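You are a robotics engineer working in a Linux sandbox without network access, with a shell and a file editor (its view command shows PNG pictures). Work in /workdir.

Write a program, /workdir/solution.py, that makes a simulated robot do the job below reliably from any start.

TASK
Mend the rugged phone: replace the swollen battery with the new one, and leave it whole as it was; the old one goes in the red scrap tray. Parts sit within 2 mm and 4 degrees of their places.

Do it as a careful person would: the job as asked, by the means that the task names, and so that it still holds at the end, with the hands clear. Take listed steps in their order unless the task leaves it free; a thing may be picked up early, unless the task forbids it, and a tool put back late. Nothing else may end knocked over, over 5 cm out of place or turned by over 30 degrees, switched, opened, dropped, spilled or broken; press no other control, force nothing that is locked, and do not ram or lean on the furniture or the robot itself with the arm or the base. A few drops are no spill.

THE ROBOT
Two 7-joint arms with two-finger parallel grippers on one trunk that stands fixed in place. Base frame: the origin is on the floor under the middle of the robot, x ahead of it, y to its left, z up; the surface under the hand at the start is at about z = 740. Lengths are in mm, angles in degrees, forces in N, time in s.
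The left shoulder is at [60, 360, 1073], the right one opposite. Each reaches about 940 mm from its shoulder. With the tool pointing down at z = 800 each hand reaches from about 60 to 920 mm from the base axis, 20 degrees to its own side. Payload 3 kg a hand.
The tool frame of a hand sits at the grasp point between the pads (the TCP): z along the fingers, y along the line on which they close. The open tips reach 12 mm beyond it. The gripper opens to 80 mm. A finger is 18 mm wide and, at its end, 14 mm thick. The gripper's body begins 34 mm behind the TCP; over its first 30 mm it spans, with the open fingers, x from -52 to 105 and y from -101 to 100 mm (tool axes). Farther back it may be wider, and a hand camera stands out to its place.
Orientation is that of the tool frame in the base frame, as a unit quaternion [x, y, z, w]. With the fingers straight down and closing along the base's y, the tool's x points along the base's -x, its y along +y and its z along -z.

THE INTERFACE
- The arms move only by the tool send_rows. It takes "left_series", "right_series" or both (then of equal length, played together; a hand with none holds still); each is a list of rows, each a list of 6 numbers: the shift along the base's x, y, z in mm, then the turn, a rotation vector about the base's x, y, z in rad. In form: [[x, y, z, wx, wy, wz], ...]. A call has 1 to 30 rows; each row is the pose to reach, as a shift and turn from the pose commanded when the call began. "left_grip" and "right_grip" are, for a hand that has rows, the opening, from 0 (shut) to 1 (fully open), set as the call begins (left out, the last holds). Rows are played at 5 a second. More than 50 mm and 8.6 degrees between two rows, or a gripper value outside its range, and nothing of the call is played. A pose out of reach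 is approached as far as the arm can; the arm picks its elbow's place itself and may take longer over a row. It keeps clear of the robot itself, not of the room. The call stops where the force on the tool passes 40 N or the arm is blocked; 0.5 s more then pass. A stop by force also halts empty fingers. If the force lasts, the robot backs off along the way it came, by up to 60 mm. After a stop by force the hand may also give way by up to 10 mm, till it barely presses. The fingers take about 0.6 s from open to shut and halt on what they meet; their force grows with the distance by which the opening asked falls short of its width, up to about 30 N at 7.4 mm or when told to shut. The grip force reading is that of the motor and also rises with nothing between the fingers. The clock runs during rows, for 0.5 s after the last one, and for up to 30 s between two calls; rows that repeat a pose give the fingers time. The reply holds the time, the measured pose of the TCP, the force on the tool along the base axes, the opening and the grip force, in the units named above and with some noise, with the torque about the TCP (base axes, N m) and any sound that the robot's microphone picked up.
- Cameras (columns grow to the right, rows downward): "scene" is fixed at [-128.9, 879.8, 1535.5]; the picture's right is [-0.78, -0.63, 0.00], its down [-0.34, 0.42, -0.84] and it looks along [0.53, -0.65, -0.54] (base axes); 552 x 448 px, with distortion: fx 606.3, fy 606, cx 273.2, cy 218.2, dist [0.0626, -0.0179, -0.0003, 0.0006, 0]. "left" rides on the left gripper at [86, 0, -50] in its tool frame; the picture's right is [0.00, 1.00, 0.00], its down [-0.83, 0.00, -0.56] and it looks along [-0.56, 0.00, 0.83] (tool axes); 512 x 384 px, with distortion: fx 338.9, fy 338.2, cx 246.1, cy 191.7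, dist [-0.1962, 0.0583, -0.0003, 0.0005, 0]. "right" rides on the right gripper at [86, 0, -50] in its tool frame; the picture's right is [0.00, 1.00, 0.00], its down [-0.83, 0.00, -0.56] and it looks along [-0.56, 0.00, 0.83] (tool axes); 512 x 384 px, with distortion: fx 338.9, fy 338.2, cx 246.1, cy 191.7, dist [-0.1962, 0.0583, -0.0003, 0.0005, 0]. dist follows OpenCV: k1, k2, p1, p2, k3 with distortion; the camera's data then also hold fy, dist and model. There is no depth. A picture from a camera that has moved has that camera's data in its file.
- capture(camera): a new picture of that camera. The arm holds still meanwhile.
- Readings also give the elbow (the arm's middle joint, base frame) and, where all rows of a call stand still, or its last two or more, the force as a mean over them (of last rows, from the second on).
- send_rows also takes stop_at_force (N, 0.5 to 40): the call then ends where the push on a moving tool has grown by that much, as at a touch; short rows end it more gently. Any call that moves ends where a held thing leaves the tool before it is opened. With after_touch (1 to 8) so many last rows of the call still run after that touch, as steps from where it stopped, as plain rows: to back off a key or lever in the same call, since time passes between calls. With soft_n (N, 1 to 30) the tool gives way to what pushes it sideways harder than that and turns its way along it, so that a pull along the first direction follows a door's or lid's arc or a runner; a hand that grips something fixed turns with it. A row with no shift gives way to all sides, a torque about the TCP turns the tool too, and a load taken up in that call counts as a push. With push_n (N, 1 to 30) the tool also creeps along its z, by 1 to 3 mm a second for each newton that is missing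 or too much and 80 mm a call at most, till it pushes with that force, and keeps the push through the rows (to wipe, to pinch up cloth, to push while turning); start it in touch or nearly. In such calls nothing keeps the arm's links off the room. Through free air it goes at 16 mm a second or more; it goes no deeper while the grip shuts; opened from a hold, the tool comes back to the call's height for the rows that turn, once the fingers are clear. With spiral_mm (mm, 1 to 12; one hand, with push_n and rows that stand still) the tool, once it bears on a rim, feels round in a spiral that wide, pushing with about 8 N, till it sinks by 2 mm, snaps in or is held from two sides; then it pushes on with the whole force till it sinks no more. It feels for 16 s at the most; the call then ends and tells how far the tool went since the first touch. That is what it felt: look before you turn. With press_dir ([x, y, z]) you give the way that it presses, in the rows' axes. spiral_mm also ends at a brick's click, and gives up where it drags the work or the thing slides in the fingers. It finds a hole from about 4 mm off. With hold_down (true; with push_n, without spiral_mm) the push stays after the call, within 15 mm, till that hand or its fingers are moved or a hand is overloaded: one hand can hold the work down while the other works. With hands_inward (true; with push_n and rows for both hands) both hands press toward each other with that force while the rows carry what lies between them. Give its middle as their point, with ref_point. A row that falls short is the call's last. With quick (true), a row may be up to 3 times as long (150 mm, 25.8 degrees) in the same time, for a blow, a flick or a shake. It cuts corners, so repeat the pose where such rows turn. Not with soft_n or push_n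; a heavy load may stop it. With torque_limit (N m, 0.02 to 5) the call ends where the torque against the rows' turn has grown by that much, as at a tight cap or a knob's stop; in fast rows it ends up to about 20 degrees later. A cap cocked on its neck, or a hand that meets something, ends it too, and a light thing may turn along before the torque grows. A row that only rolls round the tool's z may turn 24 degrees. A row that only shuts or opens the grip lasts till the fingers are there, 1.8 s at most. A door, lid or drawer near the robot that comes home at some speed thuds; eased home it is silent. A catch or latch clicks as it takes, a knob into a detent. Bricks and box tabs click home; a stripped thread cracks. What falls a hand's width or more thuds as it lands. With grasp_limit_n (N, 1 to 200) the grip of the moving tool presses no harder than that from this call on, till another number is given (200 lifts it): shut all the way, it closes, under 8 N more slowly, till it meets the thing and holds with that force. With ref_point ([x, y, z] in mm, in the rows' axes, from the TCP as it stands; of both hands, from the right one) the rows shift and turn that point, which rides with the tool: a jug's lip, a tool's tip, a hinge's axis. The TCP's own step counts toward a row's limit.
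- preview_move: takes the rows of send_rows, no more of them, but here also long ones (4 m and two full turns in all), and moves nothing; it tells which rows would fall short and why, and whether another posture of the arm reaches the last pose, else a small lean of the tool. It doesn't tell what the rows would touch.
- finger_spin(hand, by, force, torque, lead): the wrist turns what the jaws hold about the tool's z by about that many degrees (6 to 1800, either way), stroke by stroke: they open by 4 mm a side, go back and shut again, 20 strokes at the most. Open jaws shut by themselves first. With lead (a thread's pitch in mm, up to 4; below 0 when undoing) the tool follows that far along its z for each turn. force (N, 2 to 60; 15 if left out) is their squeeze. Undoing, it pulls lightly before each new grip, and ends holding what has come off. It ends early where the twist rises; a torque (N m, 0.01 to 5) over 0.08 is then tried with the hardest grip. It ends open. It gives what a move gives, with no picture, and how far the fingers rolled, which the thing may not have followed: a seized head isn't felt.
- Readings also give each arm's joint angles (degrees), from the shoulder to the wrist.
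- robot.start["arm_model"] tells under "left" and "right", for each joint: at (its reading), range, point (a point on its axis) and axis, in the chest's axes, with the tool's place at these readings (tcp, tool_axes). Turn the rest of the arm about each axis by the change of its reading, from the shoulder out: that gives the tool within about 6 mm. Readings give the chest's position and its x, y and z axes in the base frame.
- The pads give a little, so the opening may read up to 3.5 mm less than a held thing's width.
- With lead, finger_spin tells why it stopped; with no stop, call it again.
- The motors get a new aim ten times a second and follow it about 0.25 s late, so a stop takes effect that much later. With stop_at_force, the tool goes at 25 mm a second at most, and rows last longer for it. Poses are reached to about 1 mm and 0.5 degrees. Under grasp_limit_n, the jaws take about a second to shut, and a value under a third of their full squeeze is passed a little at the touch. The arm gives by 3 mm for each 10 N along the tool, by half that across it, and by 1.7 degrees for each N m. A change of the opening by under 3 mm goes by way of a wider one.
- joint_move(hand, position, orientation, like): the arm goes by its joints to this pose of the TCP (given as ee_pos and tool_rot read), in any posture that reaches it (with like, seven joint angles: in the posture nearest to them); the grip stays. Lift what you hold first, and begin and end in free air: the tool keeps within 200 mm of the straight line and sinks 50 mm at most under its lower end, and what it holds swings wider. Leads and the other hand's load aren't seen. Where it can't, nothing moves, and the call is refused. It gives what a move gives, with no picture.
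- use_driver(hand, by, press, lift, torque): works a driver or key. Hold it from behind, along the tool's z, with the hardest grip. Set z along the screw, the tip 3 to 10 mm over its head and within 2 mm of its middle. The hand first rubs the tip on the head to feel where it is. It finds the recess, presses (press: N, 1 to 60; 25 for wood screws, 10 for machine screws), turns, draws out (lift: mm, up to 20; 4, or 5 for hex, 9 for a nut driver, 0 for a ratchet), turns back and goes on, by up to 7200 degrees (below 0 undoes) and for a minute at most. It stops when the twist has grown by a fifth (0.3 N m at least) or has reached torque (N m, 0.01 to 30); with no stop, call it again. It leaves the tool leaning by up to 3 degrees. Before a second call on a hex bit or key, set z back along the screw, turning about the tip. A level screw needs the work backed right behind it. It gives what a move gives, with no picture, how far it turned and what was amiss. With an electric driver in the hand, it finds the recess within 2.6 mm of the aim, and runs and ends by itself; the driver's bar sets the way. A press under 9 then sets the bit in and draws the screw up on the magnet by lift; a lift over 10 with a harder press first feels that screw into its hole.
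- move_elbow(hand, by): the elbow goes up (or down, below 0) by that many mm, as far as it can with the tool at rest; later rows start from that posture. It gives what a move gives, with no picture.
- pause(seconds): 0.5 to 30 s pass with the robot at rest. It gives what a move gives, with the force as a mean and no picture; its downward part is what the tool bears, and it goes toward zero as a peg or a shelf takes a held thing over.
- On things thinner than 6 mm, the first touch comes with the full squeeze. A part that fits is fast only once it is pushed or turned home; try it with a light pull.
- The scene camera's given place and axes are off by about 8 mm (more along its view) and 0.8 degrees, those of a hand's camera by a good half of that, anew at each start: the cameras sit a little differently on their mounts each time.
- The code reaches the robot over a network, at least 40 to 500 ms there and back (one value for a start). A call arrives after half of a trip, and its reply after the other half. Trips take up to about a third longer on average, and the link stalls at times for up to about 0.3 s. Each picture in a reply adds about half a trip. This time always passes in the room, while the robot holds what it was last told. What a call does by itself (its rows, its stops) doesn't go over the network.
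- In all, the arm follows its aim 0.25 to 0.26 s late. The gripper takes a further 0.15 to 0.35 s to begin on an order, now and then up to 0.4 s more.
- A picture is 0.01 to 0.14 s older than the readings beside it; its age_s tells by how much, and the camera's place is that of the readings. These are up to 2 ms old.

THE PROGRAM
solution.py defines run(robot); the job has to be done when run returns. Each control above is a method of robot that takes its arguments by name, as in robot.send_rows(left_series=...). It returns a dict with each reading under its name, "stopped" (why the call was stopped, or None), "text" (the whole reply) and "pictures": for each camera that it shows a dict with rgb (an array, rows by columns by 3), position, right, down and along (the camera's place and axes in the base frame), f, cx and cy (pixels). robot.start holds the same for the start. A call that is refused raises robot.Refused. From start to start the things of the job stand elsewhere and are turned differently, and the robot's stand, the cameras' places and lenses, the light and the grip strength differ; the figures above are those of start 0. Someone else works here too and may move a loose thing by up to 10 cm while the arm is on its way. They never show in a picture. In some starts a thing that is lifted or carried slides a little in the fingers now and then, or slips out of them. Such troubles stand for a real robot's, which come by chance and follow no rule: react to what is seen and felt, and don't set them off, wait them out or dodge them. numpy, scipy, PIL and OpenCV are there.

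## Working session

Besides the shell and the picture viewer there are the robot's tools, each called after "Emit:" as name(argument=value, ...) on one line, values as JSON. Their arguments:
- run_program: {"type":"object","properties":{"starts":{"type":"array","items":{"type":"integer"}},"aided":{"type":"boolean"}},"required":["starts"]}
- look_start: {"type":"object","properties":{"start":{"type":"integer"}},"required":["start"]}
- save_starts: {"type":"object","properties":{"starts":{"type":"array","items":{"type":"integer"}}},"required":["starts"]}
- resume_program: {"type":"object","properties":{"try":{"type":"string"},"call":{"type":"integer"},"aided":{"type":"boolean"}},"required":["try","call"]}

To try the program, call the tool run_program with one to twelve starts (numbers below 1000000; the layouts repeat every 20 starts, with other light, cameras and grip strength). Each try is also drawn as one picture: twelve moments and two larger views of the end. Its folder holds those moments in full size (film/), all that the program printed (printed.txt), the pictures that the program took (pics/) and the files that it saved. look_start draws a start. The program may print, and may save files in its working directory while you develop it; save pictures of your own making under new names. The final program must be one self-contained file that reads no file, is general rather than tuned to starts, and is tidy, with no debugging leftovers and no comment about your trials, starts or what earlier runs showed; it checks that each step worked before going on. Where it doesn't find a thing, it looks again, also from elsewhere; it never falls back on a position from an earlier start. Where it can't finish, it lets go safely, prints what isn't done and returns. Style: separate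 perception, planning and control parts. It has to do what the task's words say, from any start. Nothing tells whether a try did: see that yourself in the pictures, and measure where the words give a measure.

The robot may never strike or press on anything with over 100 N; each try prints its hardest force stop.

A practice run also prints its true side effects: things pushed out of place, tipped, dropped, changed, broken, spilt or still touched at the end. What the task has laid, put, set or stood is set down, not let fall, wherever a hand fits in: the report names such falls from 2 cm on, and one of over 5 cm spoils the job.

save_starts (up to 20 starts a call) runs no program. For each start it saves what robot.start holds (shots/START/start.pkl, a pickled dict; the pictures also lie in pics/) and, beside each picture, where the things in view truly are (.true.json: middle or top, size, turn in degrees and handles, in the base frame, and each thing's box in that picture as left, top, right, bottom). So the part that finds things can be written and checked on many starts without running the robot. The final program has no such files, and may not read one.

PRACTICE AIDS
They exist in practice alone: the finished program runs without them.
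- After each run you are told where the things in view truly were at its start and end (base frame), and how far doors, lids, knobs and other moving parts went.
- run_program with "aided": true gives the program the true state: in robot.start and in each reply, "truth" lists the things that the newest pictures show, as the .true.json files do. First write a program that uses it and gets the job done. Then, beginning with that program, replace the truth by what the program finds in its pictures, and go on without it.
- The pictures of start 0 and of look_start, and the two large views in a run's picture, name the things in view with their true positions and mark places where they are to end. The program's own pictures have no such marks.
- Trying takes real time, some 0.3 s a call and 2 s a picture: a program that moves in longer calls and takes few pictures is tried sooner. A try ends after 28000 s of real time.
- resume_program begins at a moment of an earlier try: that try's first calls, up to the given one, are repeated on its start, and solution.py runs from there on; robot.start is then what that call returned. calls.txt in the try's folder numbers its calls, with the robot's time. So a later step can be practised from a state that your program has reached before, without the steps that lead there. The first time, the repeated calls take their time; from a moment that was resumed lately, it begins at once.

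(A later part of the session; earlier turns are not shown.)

Emit:
run_program(starts=[41,42,43,44,45,46,47,48,49,50])

```text
start 41: the program ran to its end; ended at 222 s after 152 calls; force stops 0; side effects: none; picture: runs/019_start41/film.png
truly, at the start (base frame, mm): new battery middle [403.0, 45.0, 762.0], turned -90.0 degrees; phone back cover middle [467.0, -75.0, 771.0], turned -90.0 degrees; scrap red top [401.0, -210.0, 753.0], turned -90.0 degrees; red scrap tray middle [401.0, -210.0, 760.0], turned -90.0 degrees; rugged phone middle [483.0, -75.0, 766.0], turned -90.0 degrees; phone repair board middle [473.0, -75.0, 750.0], turned -90.0 degrees; rugged phone leaflet middle [773.0, -88.0, 873.0], turned -97.0 degrees
truly, at the end (base frame, mm): phone back cover middle [467.0, -75.0, 771.0], turned -90.0 degrees; swollen battery middle [401.0, -211.0, 758.0], turned -90.0 degrees; scrap red top [401.0, -211.0, 753.0], turned -90.0 degrees; rugged phone middle [483.0, -76.0, 766.0], turned -90.0 degrees; phone repair board middle [473.0, -76.0, 750.0], turned -90.0 degrees; red scrap tray middle [401.0, -211.0, 760.0], turned -90.0 degrees; rugged phone leaflet middle [773.0, -88.0, 873.0], turned -97.0 degrees
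OK cpu 18

start 42: the program ran to its end; ended at 233 s after 154 calls; force stops 0; side effects: none; picture: runs/019_start42/film.png
truly, at the start (base frame, mm): new battery middle [453.0, 245.0, 762.0], turned -90.0 degrees; phone back cover middle [517.0, 125.0, 771.0], turned -90.0 degrees; scrap red top [451.0, -10.0, 753.0], turned -90.0 degrees; red scrap tray middle [451.0, -10.0, 760.0], turned -90.0 degrees; rugged phone middle [533.0, 125.0, 766.0], turned -90.0 degrees; phone repair board middle [523.0, 125.0, 750.0], turned -90.0 degrees; red staff t-shirt middle [452.0, 631.0, 782.0]; rugged phone leaflet middle [796.0, 225.0, 873.0], turned -89.0 degrees
truly, at the end (base frame, mm): phone back cover middle [517.0, 126.0, 771.0], turned -90.0 degrees; swollen battery middle [451.0, -8.0, 758.0], turned -90.0 degrees; scrap red top [451.0, -9.0, 753.0], turned -90.0 degrees; rugged phone middle [533.0, 126.0, 766.0], turned -90.0 degrees; phone repair board middle [523.0, 126.0, 750.0], turned -90.0 degrees; red scrap tray middle [451.0, -9.0, 760.0], turned -90.0 degrees; rugged phone leaflet middle [796.0, 225.0, 873.0], turned -89.0 degrees
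slid back [0.2 -2.9 -0.2] | spiral | OK cpu 21

start 43: the program ran to its end; ended at 281 s after 191 calls; force stops 0; side effects: none; picture: runs/019_start43/film.png
truly, at the start (base frame, mm): new battery middle [453.0, 95.0, 762.0], turned -90.0 degrees; phone back cover middle [517.0, -25.0, 771.0], turned -90.0 degrees; scrap red top [451.0, -160.0, 753.0], turned -90.0 degrees; rugged phone leaflet middle [796.0, 75.0, 873.0], turned -87.0 degrees; red staff t-shirt middle [452.0, 481.0, 782.0]; rugged phone middle [533.0, -25.0, 766.0], turned -90.0 degrees; phone repair board middle [523.0, -25.0, 750.0], turned -90.0 degrees; red scrap tray middle [451.0, -160.0, 760.0], turned -90.0 degrees
truly, at the end (base frame, mm): new battery middle [517.0, -24.0, 769.0], turned -90.0 degrees; phone back cover middle [516.0, -25.0, 771.0], turned -90.0 degrees; swollen battery middle [450.0, -159.0, 758.0], turned -90.0 degrees; scrap red top [451.0, -160.0, 753.0], turned -90.0 degrees; rugged phone middle [532.0, -25.0, 766.0], turned -90.0 degrees; phone repair board middle [523.0, -25.0, 750.0], turned -90.0 degrees; red scrap tray middle [451.0, -160.0, 760.0], turned -90.0 degrees; rugged phone leaflet middle [796.0, 75.0, 873.0], turned -87.0 degrees; red staff t-shirt middle [452.0, 481.0, 782.0]
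slid new  [9.4 0.0 0.9] | slid new  [7.1 -4.5 3.4] | OK cpu 24

start 44: the program ran to its end; ended at 252 s after 150 calls; force stops 0; side effects: none; picture: runs/019_start44/film.png
truly, at the start (base frame, mm): new battery middle [403.0, 95.0, 762.0], turned -90.0 degrees; phone back cover middle [467.0, -25.0, 771.0], turned -90.0 degrees; scrap red top [401.0, -160.0, 753.0], turned -90.0 degrees; red scrap tray middle [401.0, -160.0, 760.0], turned -90.0 degrees; rugged phone middle [483.0, -25.0, 766.0], turned -90.0 degrees; rugged phone leaflet middle [812.0, -63.0, 873.0], turned -96.0 degrees; phone repair board middle [473.0, -25.0, 750.0], turned -90.0 degrees
truly, at the end (base frame, mm): new battery middle [467.0, -25.0, 769.0], turned -90.0 degrees; phone back cover middle [466.0, -25.0, 771.0], turned -90.0 degrees; swollen battery middle [402.0, -159.0, 758.0], turned -90.0 degrees; scrap red top [401.0, -160.0, 753.0], turned -90.0 degrees; rugged phone middle [482.0, -25.0, 766.0], turned -90.0 degrees; phone repair board middle [473.0, -25.0, 750.0], turned -90.0 degrees; red scrap tray middle [401.0, -160.0, 760.0], turned -90.0 degrees; rugged phone leaflet middle [812.0, -63.0, 873.0], turned -96.0 degrees; red staff t-shirt middle [402.0, 481.0, 782.0]
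slid back [-0.0 -3.6 0.4] | slid swol [-0.2 -4.5 0.8] | OK cpu 17

start 45: the program ran to its end; ended at 225 s after 148 calls; force stops 0; side effects: none; picture: runs/019_start45/film.png
truly, at the start (base frame, mm): new battery middle [403.0, 145.0, 762.0], turned -90.0 degrees; phone back cover middle [467.0, 25.0, 771.0], turned -90.0 degrees; red scrap tray middle [401.0, -110.0, 760.0], turned -90.0 degrees; rugged phone middle [483.0, 25.0, 766.0], turned -90.0 degrees; phone repair board middle [473.0, 25.0, 750.0], turned -90.0 degrees; rugged phone leaflet middle [781.0, 138.0, 873.0], turned -97.0 degrees; red staff t-shirt middle [402.0, 531.0, 782.0]
truly, at the end (base frame, mm): phone back cover middle [467.0, 27.0, 771.0], turned -90.0 degrees; swollen battery middle [401.0, -109.0, 758.0], turned -90.0 degrees; scrap red top [401.0, -109.0, 753.0], turned -90.0 degrees; rugged phone middle [483.0, 27.0, 766.0], turned -90.0 degrees; phone repair board middle [473.0, 26.0, 750.0], turned -90.0 degrees; red scrap tray middle [401.0, -109.0, 760.0], turned -90.0 degrees; rugged phone leaflet middle [781.0, 138.0, 873.0], turned -97.0 degrees
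OK cpu 19

start 46: the program ran to its end; ended at 273 s after 164 calls; force stops 0; side effects: none; picture: runs/019_start46/film.png
truly, at the start (base frame, mm): new battery middle [503.0, 195.0, 762.0], turned -90.0 degrees; phone back cover middle [567.0, 75.0, 771.0], turned -90.0 degrees; scrap red top [557.0, -24.0, 753.0], turned 100.0 degrees; red scrap tray middle [557.0, -24.0, 760.0], turned 100.0 degrees; rugged phone middle [583.0, 75.0, 766.0], turned -90.0 degrees; phone repair board middle [573.0, 75.0, 750.0], turned -90.0 degrees; rugged phone leaflet middle [905.0, 54.0, 873.0], turned -87.0 degrees; red staff t-shirt middle [502.0, 581.0, 782.0]
truly, at the end (base frame, mm): phone back cover middle [567.0, 75.0, 771.0], turned -90.0 degrees; swollen battery middle [554.0, -28.0, 758.0], turned -81.0 degrees; scrap red top [556.0, -28.0, 753.0], turned 99.0 degrees; rugged phone middle [583.0, 75.0, 766.0], turned -90.0 degrees; phone repair board middle [573.0, 75.0, 750.0], turned -90.0 degrees; red scrap tray middle [556.0, -28.0, 760.0], turned 99.0 degrees; rugged phone leaflet middle [905.0, 54.0, 873.0], turned -87.0 degrees
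slid swol [4.3 0.3 -6.7] | slid swol [-3.5 0.4 5.8] | spiral | !the fingers met something beside the back cover. | OK cpu 25

start 47: the program ran to its end; ended at 221 s after 156 calls; force stops 1, the hardest at 40 N; side effects: none; picture: runs/019_start47/film.png
truly, at the start (base frame, mm): new battery middle [403.0, 95.0, 762.0], turned -90.0 degrees; phone back cover middle [467.0, -25.0, 771.0], turned -90.0 degrees; scrap red top [401.0, -160.0, 753.0], turned -90.0 degrees; rugged phone leaflet middle [779.0, 90.0, 873.0], turned -77.0 degrees; red scrap tray middle [401.0, -160.0, 760.0], turned -90.0 degrees; rugged phone middle [483.0, -25.0, 766.0], turned -90.0 degrees; phone repair board middle [473.0, -25.0, 750.0], turned -90.0 degrees; red staff t-shirt middle [402.0, 481.0, 782.0]
truly, at the end (base frame, mm): phone back cover middle [466.0, -24.0, 771.0], turned -90.0 degrees; swollen battery middle [401.0, -157.0, 758.0], turned -90.0 degrees; scrap red top [401.0, -159.0, 753.0], turned -90.0 degrees; rugged phone middle [482.0, -24.0, 766.0], turned -90.0 degrees; phone repair board middle [473.0, -24.0, 750.0], turned -90.0 degrees; red scrap tray middle [401.0, -159.0, 760.0], turned -90.0 degrees; rugged phone leaflet middle [779.0, 90.0, 873.0], turned -77.0 degrees; red staff t-shirt middle [402.0, 481.0, 782.0]
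spiral | spiral | OK cpu 18

start 48: the program ran to its end; ended at 210 s after 148 calls; force stops 0; side effects: none; picture: runs/019_start48/film.png
truly, at the start (base frame, mm): new battery middle [403.0, 45.0, 762.0], turned -90.0 degrees; phone back cover middle [467.0, -75.0, 771.0], turned -90.0 degrees; scrap red top [401.0, -210.0, 753.0], turned -90.0 degrees; rugged phone leaflet middle [758.0, -19.0, 873.0], turned -97.0 degrees; red scrap tray middle [401.0, -210.0, 760.0], turned -90.0 degrees; rugged phone middle [483.0, -75.0, 766.0], turned -90.0 degrees; phone repair board middle [473.0, -75.0, 750.0], turned -90.0 degrees
truly, at the end (base frame, mm): phone back cover middle [467.0, -75.0, 771.0], turned -90.0 degrees; swollen battery middle [401.0, -209.0, 758.0], turned -90.0 degrees; scrap red top [401.0, -210.0, 753.0], turned -90.0 degrees; rugged phone middle [483.0, -75.0, 766.0], turned -90.0 degrees; phone repair board middle [473.0, -75.0, 750.0], turned -90.0 degrees; red scrap tray middle [401.0, -210.0, 760.0], turned -90.0 degrees; rugged phone leaflet middle [758.0, -19.0, 873.0], turned -97.0 degrees; red staff t-shirt middle [402.0, 431.0, 782.0]
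OK cpu 15

start 49: the program ran to its end; ended at 244 s after 154 calls; force stops 0; side effects: none; picture: runs/019_start49/film.png
truly, at the start (base frame, mm): new battery middle [453.0, 245.0, 762.0], turned -90.0 degrees; phone back cover middle [517.0, 125.0, 771.0], turned -90.0 degrees; scrap red top [580.0, 228.0, 753.0], turned -8.0 degrees; rugged phone middle [533.0, 125.0, 766.0], turned -90.0 degrees; red scrap tray middle [580.0, 228.0, 760.0], turned -8.0 degrees; phone repair board middle [523.0, 125.0, 750.0], turned -90.0 degrees; rugged phone leaflet middle [848.0, 173.0, 873.0], turned -94.0 degrees; red staff t-shirt middle [452.0, 631.0, 782.0]
truly, at the end (base frame, mm): phone back cover middle [517.0, 125.0, 771.0], turned -90.0 degrees; swollen battery middle [581.0, 229.0, 758.0], turned 172.0 degrees; scrap red top [580.0, 228.0, 753.0], turned -8.0 degrees; rugged phone middle [533.0, 125.0, 766.0], turned -90.0 degrees; phone repair board middle [523.0, 125.0, 750.0], turned -90.0 degrees; red scrap tray middle [580.0, 228.0, 760.0], turned -8.0 degrees; rugged phone leaflet middle [848.0, 173.0, 873.0], turned -94.0 degrees
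spiral | spiral | OK cpu 19

start 50: the program ran to its end; ended at 316 s after 203 calls; force stops 0; side effects: none; picture: runs/019_start50/film.png
truly, at the start (base frame, mm): new battery middle [453.0, 195.0, 762.0], turned -90.0 degrees; phone back cover middle [517.0, 75.0, 771.0], turned -90.0 degrees; scrap red top [451.0, -60.0, 753.0], turned -90.0 degrees; rugged phone middle [533.0, 75.0, 766.0], turned -90.0 degrees; red scrap tray middle [451.0, -60.0, 760.0], turned -90.0 degrees; phone repair board middle [523.0, 75.0, 750.0], turned -90.0 degrees; red staff t-shirt middle [452.0, 581.0, 782.0]; rugged phone leaflet middle [875.0, 112.0, 873.0], turned -89.0 degrees
truly, at the end (base frame, mm): phone back cover middle [515.0, 76.0, 771.0], turned -89.0 degrees; swollen battery middle [445.0, -42.0, 758.0], turned -76.0 degrees; scrap red top [451.0, -65.0, 753.0], turned -91.0 degrees; rugged phone middle [531.0, 76.0, 766.0], turned -90.0 degrees; phone repair board middle [522.0, 76.0, 750.0], turned -90.0 degrees; red scrap tray middle [451.0, -65.0, 760.0], turned -91.0 degrees; rugged phone leaflet middle [875.0, 112.0, 873.0], turned -89.0 degrees
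!the swollen battery is not in the fingers. | slid swol [6.5 -1.1 -1.4] | spiral | spiral | OK cpu 42
```

```bash
cd /workdir && grep -n -B14 -A14 "40 N\|passed\|force on the tool pas" runs/019_start47/log.txt | cut -c1-260 | head -70; cat runs/019_start47/printed.txt | tail -5
```

```text
153-   hold seal lid change [-0.3 0.0 0.1 -0.0 0.3 0.1] part [465.6 -23.4 786.6] yaw 0.1 tilt 0.3 q=0.92
154-167.0 fit/insert  d=[1.1 0.0 -12.5] -> [467.7 -22.7 786.7] [0.0 1.9 0.1] F[0.6 0.8 -0.4] w=45.4 c=0 
155-   PIC 37 fit/insert c=0
156-   hold seal lid change [-0.0 -0.0 0.0 -0.0 -0.0 0.1] part [467.0 -22.6 773.5] yaw 0.2 tilt 0.3 q=0.92
157-168.9 fit/insert {'stop_at_force': 3} d=[-0.2 -0.7 -3.3] -> [467.6 -23.8 783.7] [0.3 1.6 0.1] F[-0.1 1.0 -0.1] w=45.4 c=0 
158-170.1 fit/insert {'stop_at_force': 3} d=[-0.1 0.0 -1.8] -> [467.2 -23.5 782.3] [-0.3 1.5 0.1] F[-0.1 -0.3 -0.3] w=45.4 c=0 
159-171.3 fit/insert/lower_into {'stop_at_force': 2} d=[0.0 0.0 -9.9] -> [467.5 -23.2 779.8] [-0.3 1.4 0.1] F[-1.4 0.4 -0.9] w=45.4 c=0 ['stopped in row 3 (right hand): the force on the tool changed by as muc']
160-   PIC 38 fit/insert c=0
161-   hold seal lid change [-0.0 -0.0 -0.0 0.0 0.1 0.0] part [466.6 -23.1 766.4] yaw 0.2 tilt 0.3 q=0.93
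162-173.4 fit/insert {'push_n': 8, 'spiral_mm': 3} d=[0.0 0.0 0.0] -> [467.2 -23.8 776.6] [0.0 0.5 0.1] F[0.4 -2.8 5.4] w=45.4 c=1 ['the right tool went since the first touch: [-0.2, -0.7, -0.7]', 'heard: snap', 'stopped in row 6 (right hand): it sank and bear
163-   PIC 39 fit/insert c=1
164-   hold seal lid change [0.2 0.0 -0.0 0.0 -0.4 0.1] part [466.7 -23.6 763.3] yaw 0.2 tilt 1.5 q=0.84
165-176.3 fit/press_home {'push_n': 16, 'soft_n': 1} d=[0.0 0.0 0.0] -> [467.3 -23.9 776.5] [-0.1 0.5 0.1] F[-1.1 -1.0 15.0] w=45.4 c=1 
166-177.7 fit/press_home {'push_n': 2, 'soft_n': 1} d=[0.0 0.0 0.0] -> [467.1 -24.2 776.5] [-0.2 0.5 0.1] F[0.8 1.0 4.2] w=45.4 c=1 
167:178.7 fit/release  d=[0.0 0.0 0.0] -> [467.1 -24.4 776.2] [-0.1 0.5 0.1] F[-0.6 -0.4 5.4] w=51.2 c=1 ['stops so far: 1, the hardest at 40 N', 'stopped in row 1 (right hand): the force on the tool passed its limit ']
168:179.9 fit/release  d=[0.2 0.1 25.0] -> [467.6 -25.4 801.1] [-0.2 0.5 0.1] F[-0.4 -0.5 1.0] w=51.2 c=1 ['stops so far: 1, the hardest at 40 N']
169:180.9 fit/inspect  d=[0.0 0.0 27.0] -> [467.6 -24.6 828.9] [-0.2 0.5 -0.0] F[0.2 -0.3 0.3] w=51.2 c=1 ['stops so far: 1, the hardest at 40 N']
170:181.9 fit/inspect  d=[-1.0 1.2 24.2] -> [466.6 -23.0 853.6] [-0.1 -0.2 0.0] F[0.0 0.7 -0.4] w=80.2 c=1 ['stops so far: 1, the hardest at 40 N']
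171-   PIC 40 fit/inspect c=1
172-   examine phone [466.2 -23.8 763.1] yaw 0.4 tilt 0.0 q=0.99
173-   sits seal lid True [0.1 -0.0 -0.3 0.2 0.0 0.0] q=1.00
174-STEP ('fit', 'back cover')
175:183.2 fit/inspect  d=[-0.4 -0.8 -0.5] -> [466.1 -23.8 853.2] [0.2 0.2 0.6] F[0.3 0.1 0.8] w=80.2 c=1 ['stops so far: 1, the hardest at 40 N']
176-   PIC 41 fit/inspect c=1
177-   examine phone [466.0 -23.6 763.1] yaw 0.4 tilt 0.0 q=1.00
178:184.8 fit/pick/inspect  d=[46.7 -102.0 -15.1] -> [513.7 -125.1 836.6] [0.2 0.2 0.6] F[-0.1 -0.2 0.0] w=80.2 c=1 ['stops so far: 1, the hardest at 40 N']
179-   PIC 42 fit/pick/inspect c=1
180-   examine back cover [517.7 -125.7 748.1] yaw 0.6 tilt 0.0 q=0.93
181-   grip back cover [0.0 0.0 14.2] head 0 open 66 clear 2.0
182:186.6 fit/pick  d=[4.0 -0.6 -50.3] -> [516.4 -126.4 786.9] [-0.1 -0.3 0.6] F[-1.0 -0.4 -0.6] w=65.9 c=1 ['stops so far: 1, the hardest at 40 N']
183-   PIC 43 fit/pick c=1
184-   examine back cover [517.4 -126.1 748.1] yaw 0.6 tilt 0.0 q=0.89
185:188.9 fit/pick {'stop_at_force': 4} d=[0.7 0.2 -24.6] -> [515.7 -126.1 762.2] [-0.2 -0.3 0.7] F[-0.8 -0.1 -1.1] w=65.9 c=1 ['stops so far: 1, the hardest at 40 N']
186:190.7 fit/pick  d=[0.0 0.0 0.0] -> [516.2 -126.3 762.5] [-0.2 0.3 0.6] F[-0.1 0.0 -0.1] w=57.2 c=1 ['stops so far: 1, the hardest at 40 N']
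187:192.4 fit/pick/lift  d=[0.0 0.0 38.1] -> [515.8 -126.7 801.1] [-0.2 0.3 0.6] F[0.4 0.1 0.1] w=57.2 c=1 ['stops so far: 1, the hardest at 40 N']
188-   PIC 44 fit/pick/lift c=1
189-   hold back cover change [-0.3 0.5 0.2 0.2 -1.1 -0.1] part [517.1 -126.0 787.2] yaw 0.5 tilt 0.8 q=0.92
190:198.4 fit/carry {'stop_at_force': 4} d=[-50.9 102.6 -1.1] -> [465.9 -23.2 798.6] [-0.3 0.9 0.6] F[0.0 0.7 0.5] w=57.2 c=1 ['stops so far: 1, the hardest at 40 N']
191-   PIC 45 fit/carry c=1
192-   hold back cover change [-0.1 -0.1 0.0 0.0 -0.1 -0.2] part [467.0 -22.7 784.6] yaw 0.3 tilt 0.3 q=0.91
193:200.3 fit/insert  d=[-2.4 -0.7 -10.6] -> [463.6 -24.7 788.9] [-0.1 1.4 0.6] F[-0.1 -0.6 0.5] w=57.2 c=1 ['stops so far: 1, the hardest at 40 N']
194-   PIC 46 fit/insert c=1
195-   hold back cover change [0.0 0.1 -0.0 0.1 0.0 0.2] part [464.7 -24.2 774.8] yaw 0.6 tilt 0.3 q=0.94
196:202.1 fit/insert {'stop_at_force': 3} d=[0.9 0.5 -4.9] -> [465.6 -23.3 783.7] [-0.3 1.0 0.6] F[0.2 -0.2 0.3] w=57.2 c=1 ['stops so far: 1, the hardest at 40 N']
197:203.1 fit/insert {'stop_at_force': 3} d=[-0.5 -0.5 -1.2] -> [464.2 -23.8 782.6] [-0.3 1.0 0.6] F[0.5 0.6 0.1] w=57.2 c=1 ['stops so far: 1, the hardest at 40 N']
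198:204.7 fit/insert/lower_into {'stop_at_force': 2} d=[0.0 0.0 -9.6] -> [465.1 -24.0 778.0] [-0.3 0.8 0.5] F[1.0 -0.4 -0.1] w=57.2 c=2 ['heard: snap', 'stops so far: 1, the hardest at 40 N', 'stopped in row 5 (right hand): the force on the tool changed by as 
199:207.1 fit/press_home {'push_n': 16, 'soft_n': 1} d=[0.0 0.0 0.0] -> [465.0 -23.9 777.5] [-0.2 0.7 0.5] F[-0.2 -0.9 14.6] w=57.2 c=2 ['stops so far: 1, the hardest at 40 N']
200:208.6 fit/press_home {'push_n': 2, 'soft_n': 1} d=[0.0 0.0 0.0] -> [465.0 -24.1 777.5] [-0.3 0.8 0.5] F[1.3 2.1 3.5] w=57.2 c=2 ['stops so far: 1, the hardest at 40 N']
201:210.4 fit/release  d=[0.0 0.0 0.0] -> [464.5 -24.9 776.4] [-0.7 1.0 0.6] F[0.1 0.3 0.3] w=66.3 c=2 ['stops so far: 1, the hardest at 40 N']
202:211.6 fit/release  d=[0.4 0.3 25.0] -> [464.7 -24.7 801.7] [-0.7 1.0 0.6] F[0.4 -0.6 0.4] w=66.3 c=2 ['stops so far: 1, the hardest at 40 N']
203:212.5 fit/inspect  d=[0.0 0.0 26.4] -> [464.0 -24.6 827.6] [-0.7 1.0 0.6] F[-0.6 0.1 0.1] w=66.3 c=2 ['stops so far: 1, the hardest at 40 N']
204:214.0 fit/inspect  d=[2.0 1.0 25.5] -> [464.2 -22.7 852.4] [0.1 -0.0 0.5] F[-0.3 0.9 0.3] w=80.1 c=2 ['stops so far: 1, the hardest at 40 N']
205-   PIC 47 fit/inspect c=2
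206-   examine phone [466.2 -23.4 763.1] yaw 0.5 tilt 0.0 q=1.00
207-   sits back cover True [0.1 -0.0 0.1 0.0 -0.4 -0.0] q=0.90
208-STEP None
209:216.5 verify/inspect  d=[-68.3 -134.4 -10.3] -> [398.7 -158.5 842.4] [0.2 -0.1 0.5] F[-0.3 0.1 0.2] w=80.1 c=2 ['stops so far: 1, the hardest at 40 N']
210-   PIC 48 verify/inspect c=2
211-   examine swollen battery [400.9 -156.6 752.1] yaw 0.5 tilt 0.0 q=1.00
212:217.8 verify/inspect  d=[-2.6 -0.7 30.7] -> [396.2 -157.7 872.4] [-0.2 0.0 0.5] F[0.4 -0.5 -0.6] w=80.1 c=2 ['stops so far: 1, the hardest at 40 N']
213-   PIC 49 verify/inspect c=2
214-   examine scrap tray [401.2 -158.9 748.1] yaw 0.4 tilt 0.0 q=0.98
215:219.6 verify/inspect  d=[70.0 134.3 -19.3] -> [466.3 -24.9 853.9] [-0.3 0.1 0.5] F[-0.3 -0.1 0.3] w=80.1 c=2 ['stops so far: 1, the hardest at 40 N']
216-   PIC 50 verify/inspect c=2
217-   examine phone [466.1 -23.8 763.1] yaw 0.5 tilt 0.0 q=0.99
218-STEP None
219-PRINT The phone is mended and closed; the swollen battery lies in the scrap tray.
220:220.6 put_down_safely  d=[0.0 0.0 5.2] -> [467.0 -24.3 859.5] [-0.2 0.0 0.5] F[-0.1 0.2 0.0] w=80.1 c=2 ['stops so far: 1, the hardest at 40 N']
spiral | spiral | OK cpu 18
```

```bash
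cd /workdir && grep -n "stopped" runs/019_start47/log.txt | cut -c1-260
```

```text
36:47.5 park/lay_aside/lower {'stop_at_force': 2} d=[0.0 0.0 -42.8] -> [517.8 -126.3 761.8] [0.1 0.2 0.3] F[-0.9 0.0 1.8] w=57.3 c=1 ['stopped in row 11 (right hand): the force on the tool changed by as mu']
62:74.2 park/lay_aside/lower {'stop_at_force': 2} d=[0.0 0.0 -42.6] -> [472.0 65.5 762.9] [-0.1 1.4 0.7] F[0.7 -0.8 1.2] w=45.3 c=0 ['stopped in row 11 (right hand): the force on the tool changed by as mu']
89:102.3 scrap/lower {'stop_at_force': 2} d=[0.0 0.0 -40.4] -> [400.3 -157.4 766.4] [-0.1 0.8 0.3] F[-0.8 0.4 0.6] w=35.4 c=0 ['stopped in row 11 (right hand): the force on the tool changed by as mu']
119:129.9 fit/insert {'stop_at_force': 3} d=[-0.5 0.7 -2.1] -> [466.1 -23.7 784.1] [-0.6 0.7 0.5] F[0.0 0.0 -0.4] w=35.0 c=0 ['stopped in row 3 (right hand): the force on the tool changed by as muc']
120:131.0 fit/insert/lower_into {'stop_at_force': 2} d=[0.0 0.0 -8.8] -> [466.0 -23.6 784.1] [-0.6 0.7 0.5] F[0.4 -0.5 0.8] w=35.0 c=0 ['stopped in row 3 (right hand): the force on the tool changed by as muc']
123:140.7 fit/insert {'push_n': 8, 'spiral_mm': 3} d=[0.0 0.0 0.0] -> [468.3 -23.7 779.5] [-0.6 0.5 -0.5] F[0.9 -0.6 7.1] w=35.0 c=0 ['the right tool went since the first touch: [0.9, 0.3, 0.2]', 'stopped in row 6 (right hand): it sank and bears again, or is h
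159:171.3 fit/insert/lower_into {'stop_at_force': 2} d=[0.0 0.0 -9.9] -> [467.5 -23.2 779.8] [-0.3 1.4 0.1] F[-1.4 0.4 -0.9] w=45.4 c=0 ['stopped in row 3 (right hand): the force on the tool changed by as muc']
162:173.4 fit/insert {'push_n': 8, 'spiral_mm': 3} d=[0.0 0.0 0.0] -> [467.2 -23.8 776.6] [0.0 0.5 0.1] F[0.4 -2.8 5.4] w=45.4 c=1 ['the right tool went since the first touch: [-0.2, -0.7, -0.7]', 'heard: snap', 'stopped in row 6 (right hand): it sank and bear
167:178.7 fit/release  d=[0.0 0.0 0.0] -> [467.1 -24.4 776.2] [-0.1 0.5 0.1] F[-0.6 -0.4 5.4] w=51.2 c=1 ['stops so far: 1, the hardest at 40 N', 'stopped in row 1 (right hand): the force on the tool passed its limit ']
198:204.7 fit/insert/lower_into {'stop_at_force': 2} d=[0.0 0.0 -9.6] -> [465.1 -24.0 778.0] [-0.3 0.8 0.5] F[1.0 -0.4 -0.1] w=57.2 c=2 ['heard: snap', 'stops so far: 1, the hardest at 40 N', 'stopped in row 5 (right hand): the force on the tool changed by as 
```

```bash
cd /workdir && sed -n 135,153p runs/019_start47/log.txt | cut -c1-200; cat sheet.py; python sheet.py 019_start47 my/s1.png 24 39 40 30 2>&1 | tail -3
```

```text
STEP ('fit', 'seal lid')
151.1 fit/inspect  d=[1.6 0.2 -1.6] -> [466.3 -23.0 853.3] [-0.2 0.2 -0.0] F[0.6 -1.2 0.4] w=80.2 c=0 
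   PIC 32 fit/inspect c=0
   examine phone [466.6 -23.4 763.1] yaw 0.2 tilt 0.0 q=1.00
152.8 fit/pick/inspect  d=[4.0 89.2 -15.2] -> [471.6 65.6 839.3] [0.0 0.0 0.9] F[0.8 -1.0 -0.2] w=80.2 c=0 
   PIC 33 fit/pick/inspect c=0
   examine seal lid [475.2 66.1 748.1] yaw 0.8 tilt 0.0 q=1.00
   grip seal lid [0.0 0.0 14.2] head 0 open 54 clear 2.0
154.3 fit/pick  d=[3.6 0.5 -55.0] -> [474.6 67.7 783.2] [0.0 0.0 0.9] F[-0.3 -0.5 0.0] w=53.8 c=0 
   PIC 34 fit/pick c=0
   examine seal lid [475.2 66.1 748.1] yaw 0.8 tilt 0.0 q=0.90
156.7 fit/pick {'stop_at_force': 4} d=[0.4 -1.1 -20.9] -> [476.2 65.8 761.8] [0.0 0.0 0.9] F[-0.3 -0.2 -0.2] w=53.8 c=0 
158.6 fit/pick  d=[0.0 0.0 0.0] -> [476.4 65.8 762.0] [0.2 -0.0 0.6] F[-0.1 -0.1 0.1] w=45.4 c=0 
160.4 fit/pick/lift  d=[0.0 0.0 37.9] -> [476.7 65.0 800.5] [0.2 -0.0 0.6] F[0.5 -0.2 -0.7] w=45.4 c=0 
   PIC 35 fit/pick/lift c=0
   hold seal lid change [0.9 0.3 0.3 -0.0 -1.8 -0.1] part [476.6 65.6 787.2] yaw 0.5 tilt 1.8 q=0.95
165.0 fit/carry {'stop_at_force': 4} d=[-9.5 -88.8 -1.0] -> [466.3 -23.8 799.9] [-0.3 1.4 0.1] F[0.4 0.6 -0.8] w=45.4 c=0 
   PIC 36 fit/carry c=0
   hold seal lid change [-0.3 0.0 0.1 -0.0 0.3 0.1] part [465.6 -23.4 786.6] yaw 0.1 tilt 0.3 q=0.92
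import pickle, sys, cv2, numpy as np
def load(run):
    S=pickle.load(open(f'runs/{run}/shots.pkl','rb'))
    for s in S: s['pic']['rgb']=cv2.imdecode(s['pic']['rgb'],1)
    return S
def sheet(ims,out,cols):
    ims=list(ims)
    while len(ims)%cols: ims.append(np.zeros_like(ims[0]))
    cv2.imwrite(out,np.vstack([np.hstack(ims[i:i+cols]) for i in range(0,len(ims),cols)]))
if __name__=='__main__':
    S=load(sys.argv[1]); idx=[int(a) for a in sys.argv[3:]]
    if not idx: print([(i,s['tag']) for i,s in enumerate(S)]); print(S[0]['pic'].keys())
    else:
        ims=[]
        for i in idx:
            im=S[i]['pic']['rgb'][:,:,::-1].copy(); cv2.putText(im,f"{i} {S[i]['tag']}",(4,14),0,0.5,(0,255,255),1); ims.append(im)
        sheet(ims,sys.argv[2],3)
```

View /workdir/my/s1.png

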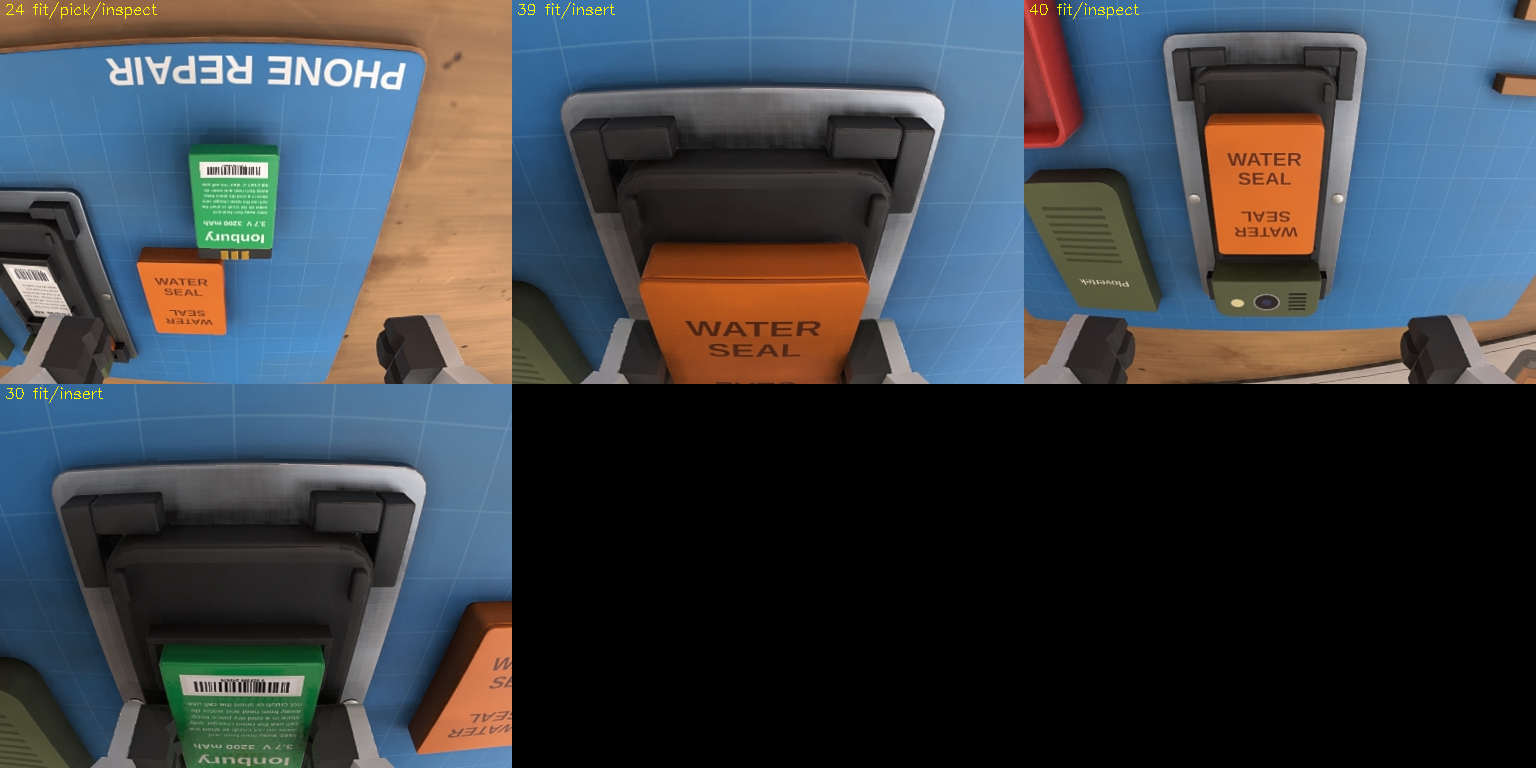

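```bash
cd /workdir && cat > lg.sh <<'E'
#!/bin/sh
# lg.sh RUN FROM TO : compact log between robot times
awk -v a=$2 -v b=$3 '/^[0-9]/{t=$1} t>=a&&t<=b' runs/$1/log.txt | sed -e "s/'stops so far[^']*',\? \?//" -e "s/the force on the tool changed by as[^']*/touch/" -e "s/ (left hand)//;s/ (right hand)//" -e "s/'stop_at_force'/saf/" -e 's/\[\]//' | awk '/^   PIC/{printf "   #%s", $2; next}{print}' | cut -c1-${4:-190}
E
chmod +x lg.sh; grep -n "^STEP\|PRINT" -B1 runs/019_start46/log.txt | cut -c1-60 | grep -v "^--" | head -40; ./lg.sh 019_start46 88 125
```

```text
19-   survey scrap tray [556.2 -25.3 748.2] yaw 9.5 tilt 0.0
20:STEP ('park', 'back cover')
44-   examine back cover [597.3 174.7 748.2] yaw -0.5 tilt 0
45:STEP ('park', 'seal lid')
69-   examine seal lid [645.7 -15.6 748.2] yaw -0.4 tilt 0.0
70:STEP ('scrap', 'swollen battery')
97-   examine swollen battery [554.4 -26.8 752.2] yaw 9.6 ti
98:STEP ('fit', 'new battery')
131-   sits new battery True [-0.5 0.2 0.3 0.3 0.2 0.3] q=0.
132:STEP ('fit', 'seal lid')
170-   sits seal lid True [0.1 0.1 -0.2 0.1 0.1 -0.1] q=1.00
171:STEP ('fit', 'back cover')
182-216.8 fit/pick {'stop_at_force': 4} d=[-0.0 1.2 -20.6] -
183:PRINT Trying again: the fingers met something beside the
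187-   survey phone [566.9 74.3 763.2] yaw -0.4 tilt 0.0; sc
188:STEP ('fit', 'back cover')
220-   sits back cover True [-0.1 -0.0 0.3 -0.0 -0.0 -0.1] q
221:STEP None
230-   examine phone [566.7 74.3 763.2] yaw -0.2 tilt 0.0 q=
231:STEP None
232:PRINT The phone is mended and closed; the swollen batter
88.4 park/lay_aside/release  d=[0.2 0.1 25.0] -> [645.4 -14.3 787.9] [-0.3 0.5 -0.2] F[-0.4 0.6 0.6] w=54.4 c=0 
89.8 park/lay_aside/inspect  d=[0.0 0.0 40.3] -> [646.9 -15.1 827.9] [-0.3 0.5 -0.2] F[-0.2 0.5 -0.5] w=54.4 c=0 
91.0 park/lay_aside/inspect  d=[-5.5 -1.0 10.3] -> [641.4 -16.8 838.5] [-0.1 -0.0 -0.2] F[0.0 -0.3 -0.1] w=80.1 c=0 
   #16   examine seal lid [645.7 -15.6 748.2] yaw -0.4 tilt 0.0 q=0.92
STEP ('scrap', 'swollen battery')
93.1 scrap/inspect  d=[-90.1 -9.3 34.7] -> [550.7 -24.4 874.1] [0.4 -0.2 9.5] F[0.2 -0.3 0.7] w=80.1 c=0 
   #17   examine scrap tray [557.3 -25.7 748.2] yaw 9.5 tilt 0.0 q=0.92
95.2 scrap/pick/inspect  d=[16.6 98.4 -20.9] -> [567.1 74.3 853.6] [-0.3 0.1 -0.2] F[-0.2 0.0 -0.5] w=80.1 c=0 
   #18   examine swollen battery [567.1 73.3 763.2] yaw -0.3 tilt 0.0 q=0.98
   grip swollen battery [0.0 0.0 14.7] head 0 open 44 clear 2.5
97.2 scrap/pick  d=[-0.0 -1.0 -57.2] -> [568.9 69.8 792.6] [0.1 0.0 -0.3] F[0.3 1.1 -0.3] w=44.0 c=0 
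98.4 scrap/pick  d=[-1.8 3.5 3.8] -> [565.8 73.5 798.0] [0.0 -0.1 -0.3] F[-0.2 0.6 -0.3] w=44.0 c=0 
   #19   examine swollen battery [567.2 73.2 763.2] yaw -0.3 tilt 0.0 q=0.86
100.9 scrap/pick {saf: 4} d=[1.0 -0.2 -20.1] -> [565.2 75.2 780.7] [0.1 0.0 -0.3] F[-0.5 0.3 0.2] w=44.0 c=0 
102.1 scrap/pick {saf: 4} d=[1.4 -1.4 -2.8] -> [567.0 73.8 777.2] [0.1 0.0 -0.3] F[0.4 0.7 0.2] w=44.0 c=0 
104.3 scrap/pick  d=[0.0 0.0 0.0] -> [567.2 74.0 777.3] [0.1 0.0 -0.3] F[-0.1 -0.2 0.1] w=35.5 c=0 
105.9 scrap/pick/lift  d=[0.0 0.0 22.9] -> [568.0 74.4 800.4] [-0.1 0.3 -0.3] F[-0.2 0.5 -0.7] w=35.5 c=0 
   #20   hold swollen battery change [4.3 -0.8 0.3 -0.1 -6.7 -0.3] part [572.5 73.4 786.7] yaw -0.6 tilt 6.5 q=0.62
112.7 scrap/carry {saf: 4} d=[-12.2 -100.0 -0.1] -> [556.1 -25.0 801.2] [-0.0 6.6 9.5] F[0.3 -0.2 -1.0] w=35.5 c=0 
   #21   hold swollen battery change [-3.5 -0.5 0.4 -0.0 5.8 0.3] part [555.4 -26.5 787.3] yaw 9.5 tilt 5.6 q=0.71
116.6 scrap/lower {saf: 2} d=[0.0 0.0 -40.3] -> [554.9 -25.4 769.3] [0.1 6.6 9.5] F[0.8 0.1 0.2] w=35.5 c=0 ['stopped in row 10: touch']
118.7 scrap/release  d=[0.0 0.0 0.0] -> [554.9 -25.4 769.3] [0.1 6.6 9.5] F[0.0 -0.1 -0.1] w=44.2 c=0 
120.1 scrap/release  d=[2.8 0.4 24.8] -> [557.3 -24.6 792.8] [-0.0 6.6 9.5] F[0.0 0.9 -0.8] w=44.2 c=0 
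121.5 scrap/inspect  d=[0.0 0.0 35.4] -> [557.5 -25.8 829.3] [-0.0 6.6 9.5] F[-0.6 0.4 0.6] w=44.2 c=0 
123.3 scrap/inspect  d=[-7.9 -1.7 16.3] -> [550.4 -27.0 844.5] [0.0 0.0 9.8] F[0.5 0.0 0.2] w=79.9 c=0 
   #22   examine swollen battery [554.4 -26.8 752.2] yaw 9.6 tilt 0.0 q=0.97
STEP ('fit', 'new battery')
```

```bash
cd /workdir && ./lg.sh 019_start46 208 232; python sheet.py 019_start46 my/s1.png 16 17 20 21 22 41 42 43 44
```

```text
209.4 fit/pick/inspect  d=[25.6 100.9 -15.0] -> [592.9 176.1 836.7] [0.0 -0.3 -0.2] F[0.8 -0.1 -0.2] w=79.8 c=1 
   #40   examine back cover [597.7 174.7 748.2] yaw -0.5 tilt 0.0 q=0.90
   grip back cover [-3.0 0.0 14.2] head 0 open 62 clear 2.0
211.8 fit/pick  d=[1.8 -1.3 -50.3] -> [594.7 173.1 783.1] [0.2 0.2 -0.7] F[-0.3 0.4 0.1] w=62.0 c=1 
   #41   examine back cover [597.7 174.8 748.3] yaw -0.5 tilt 0.1 q=0.77
216.8 fit/pick {saf: 4} d=[-0.0 1.2 -20.6] -> [594.8 173.1 775.4] [0.2 0.0 -0.6] F[-0.1 0.1 0.5] w=62.0 c=1 ['stopped in row 5: touch']
PRINT Trying again: the fingers met something beside the back cover.
218.8 put_down_safely  d=[0.0 0.0 83.8] -> [595.8 171.9 860.3] [0.1 0.0 -0.6] F[0.5 -0.4 -0.1] w=62.0 c=1 
221.1 survey/overviews  d=[-68.4 -98.3 238.2] -> [524.5 75.7 1100.9] [-0.3 19.8 -0.2] F[0.0 0.5 0.3] w=79.8 c=1 
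   #42   survey phone [566.9 74.3 763.2] yaw -0.4 tilt 0.0; scrap tray [557.1 -25.8 748.2] yaw 9.6 tilt 0.0; back cover [597.4 173.5 752.2] yaw -0.4 tilt 0.0; swollen battery [554.4 -26.8 75
STEP ('fit', 'back cover')
228.2 fit/inspect  d=[42.4 -1.4 -247.7] -> [567.7 73.7 852.2] [0.1 0.1 -0.2] F[-0.4 0.3 0.7] w=79.8 c=1 
   #43   examine phone [566.8 74.1 763.2] yaw -0.4 tilt 0.0 q=1.00
230.4 fit/pick/inspect  d=[24.7 99.8 -10.0] -> [593.8 175.6 842.0] [-0.0 0.1 -0.2] F[0.2 -0.7 0.1] w=79.8 c=1 
   #44   examine back cover [597.5 174.7 748.2] yaw -0.4 tilt 0.0 q=0.91
   grip back cover [-3.0 0.0 14.2] head 0 open 62 clear 2.0
```

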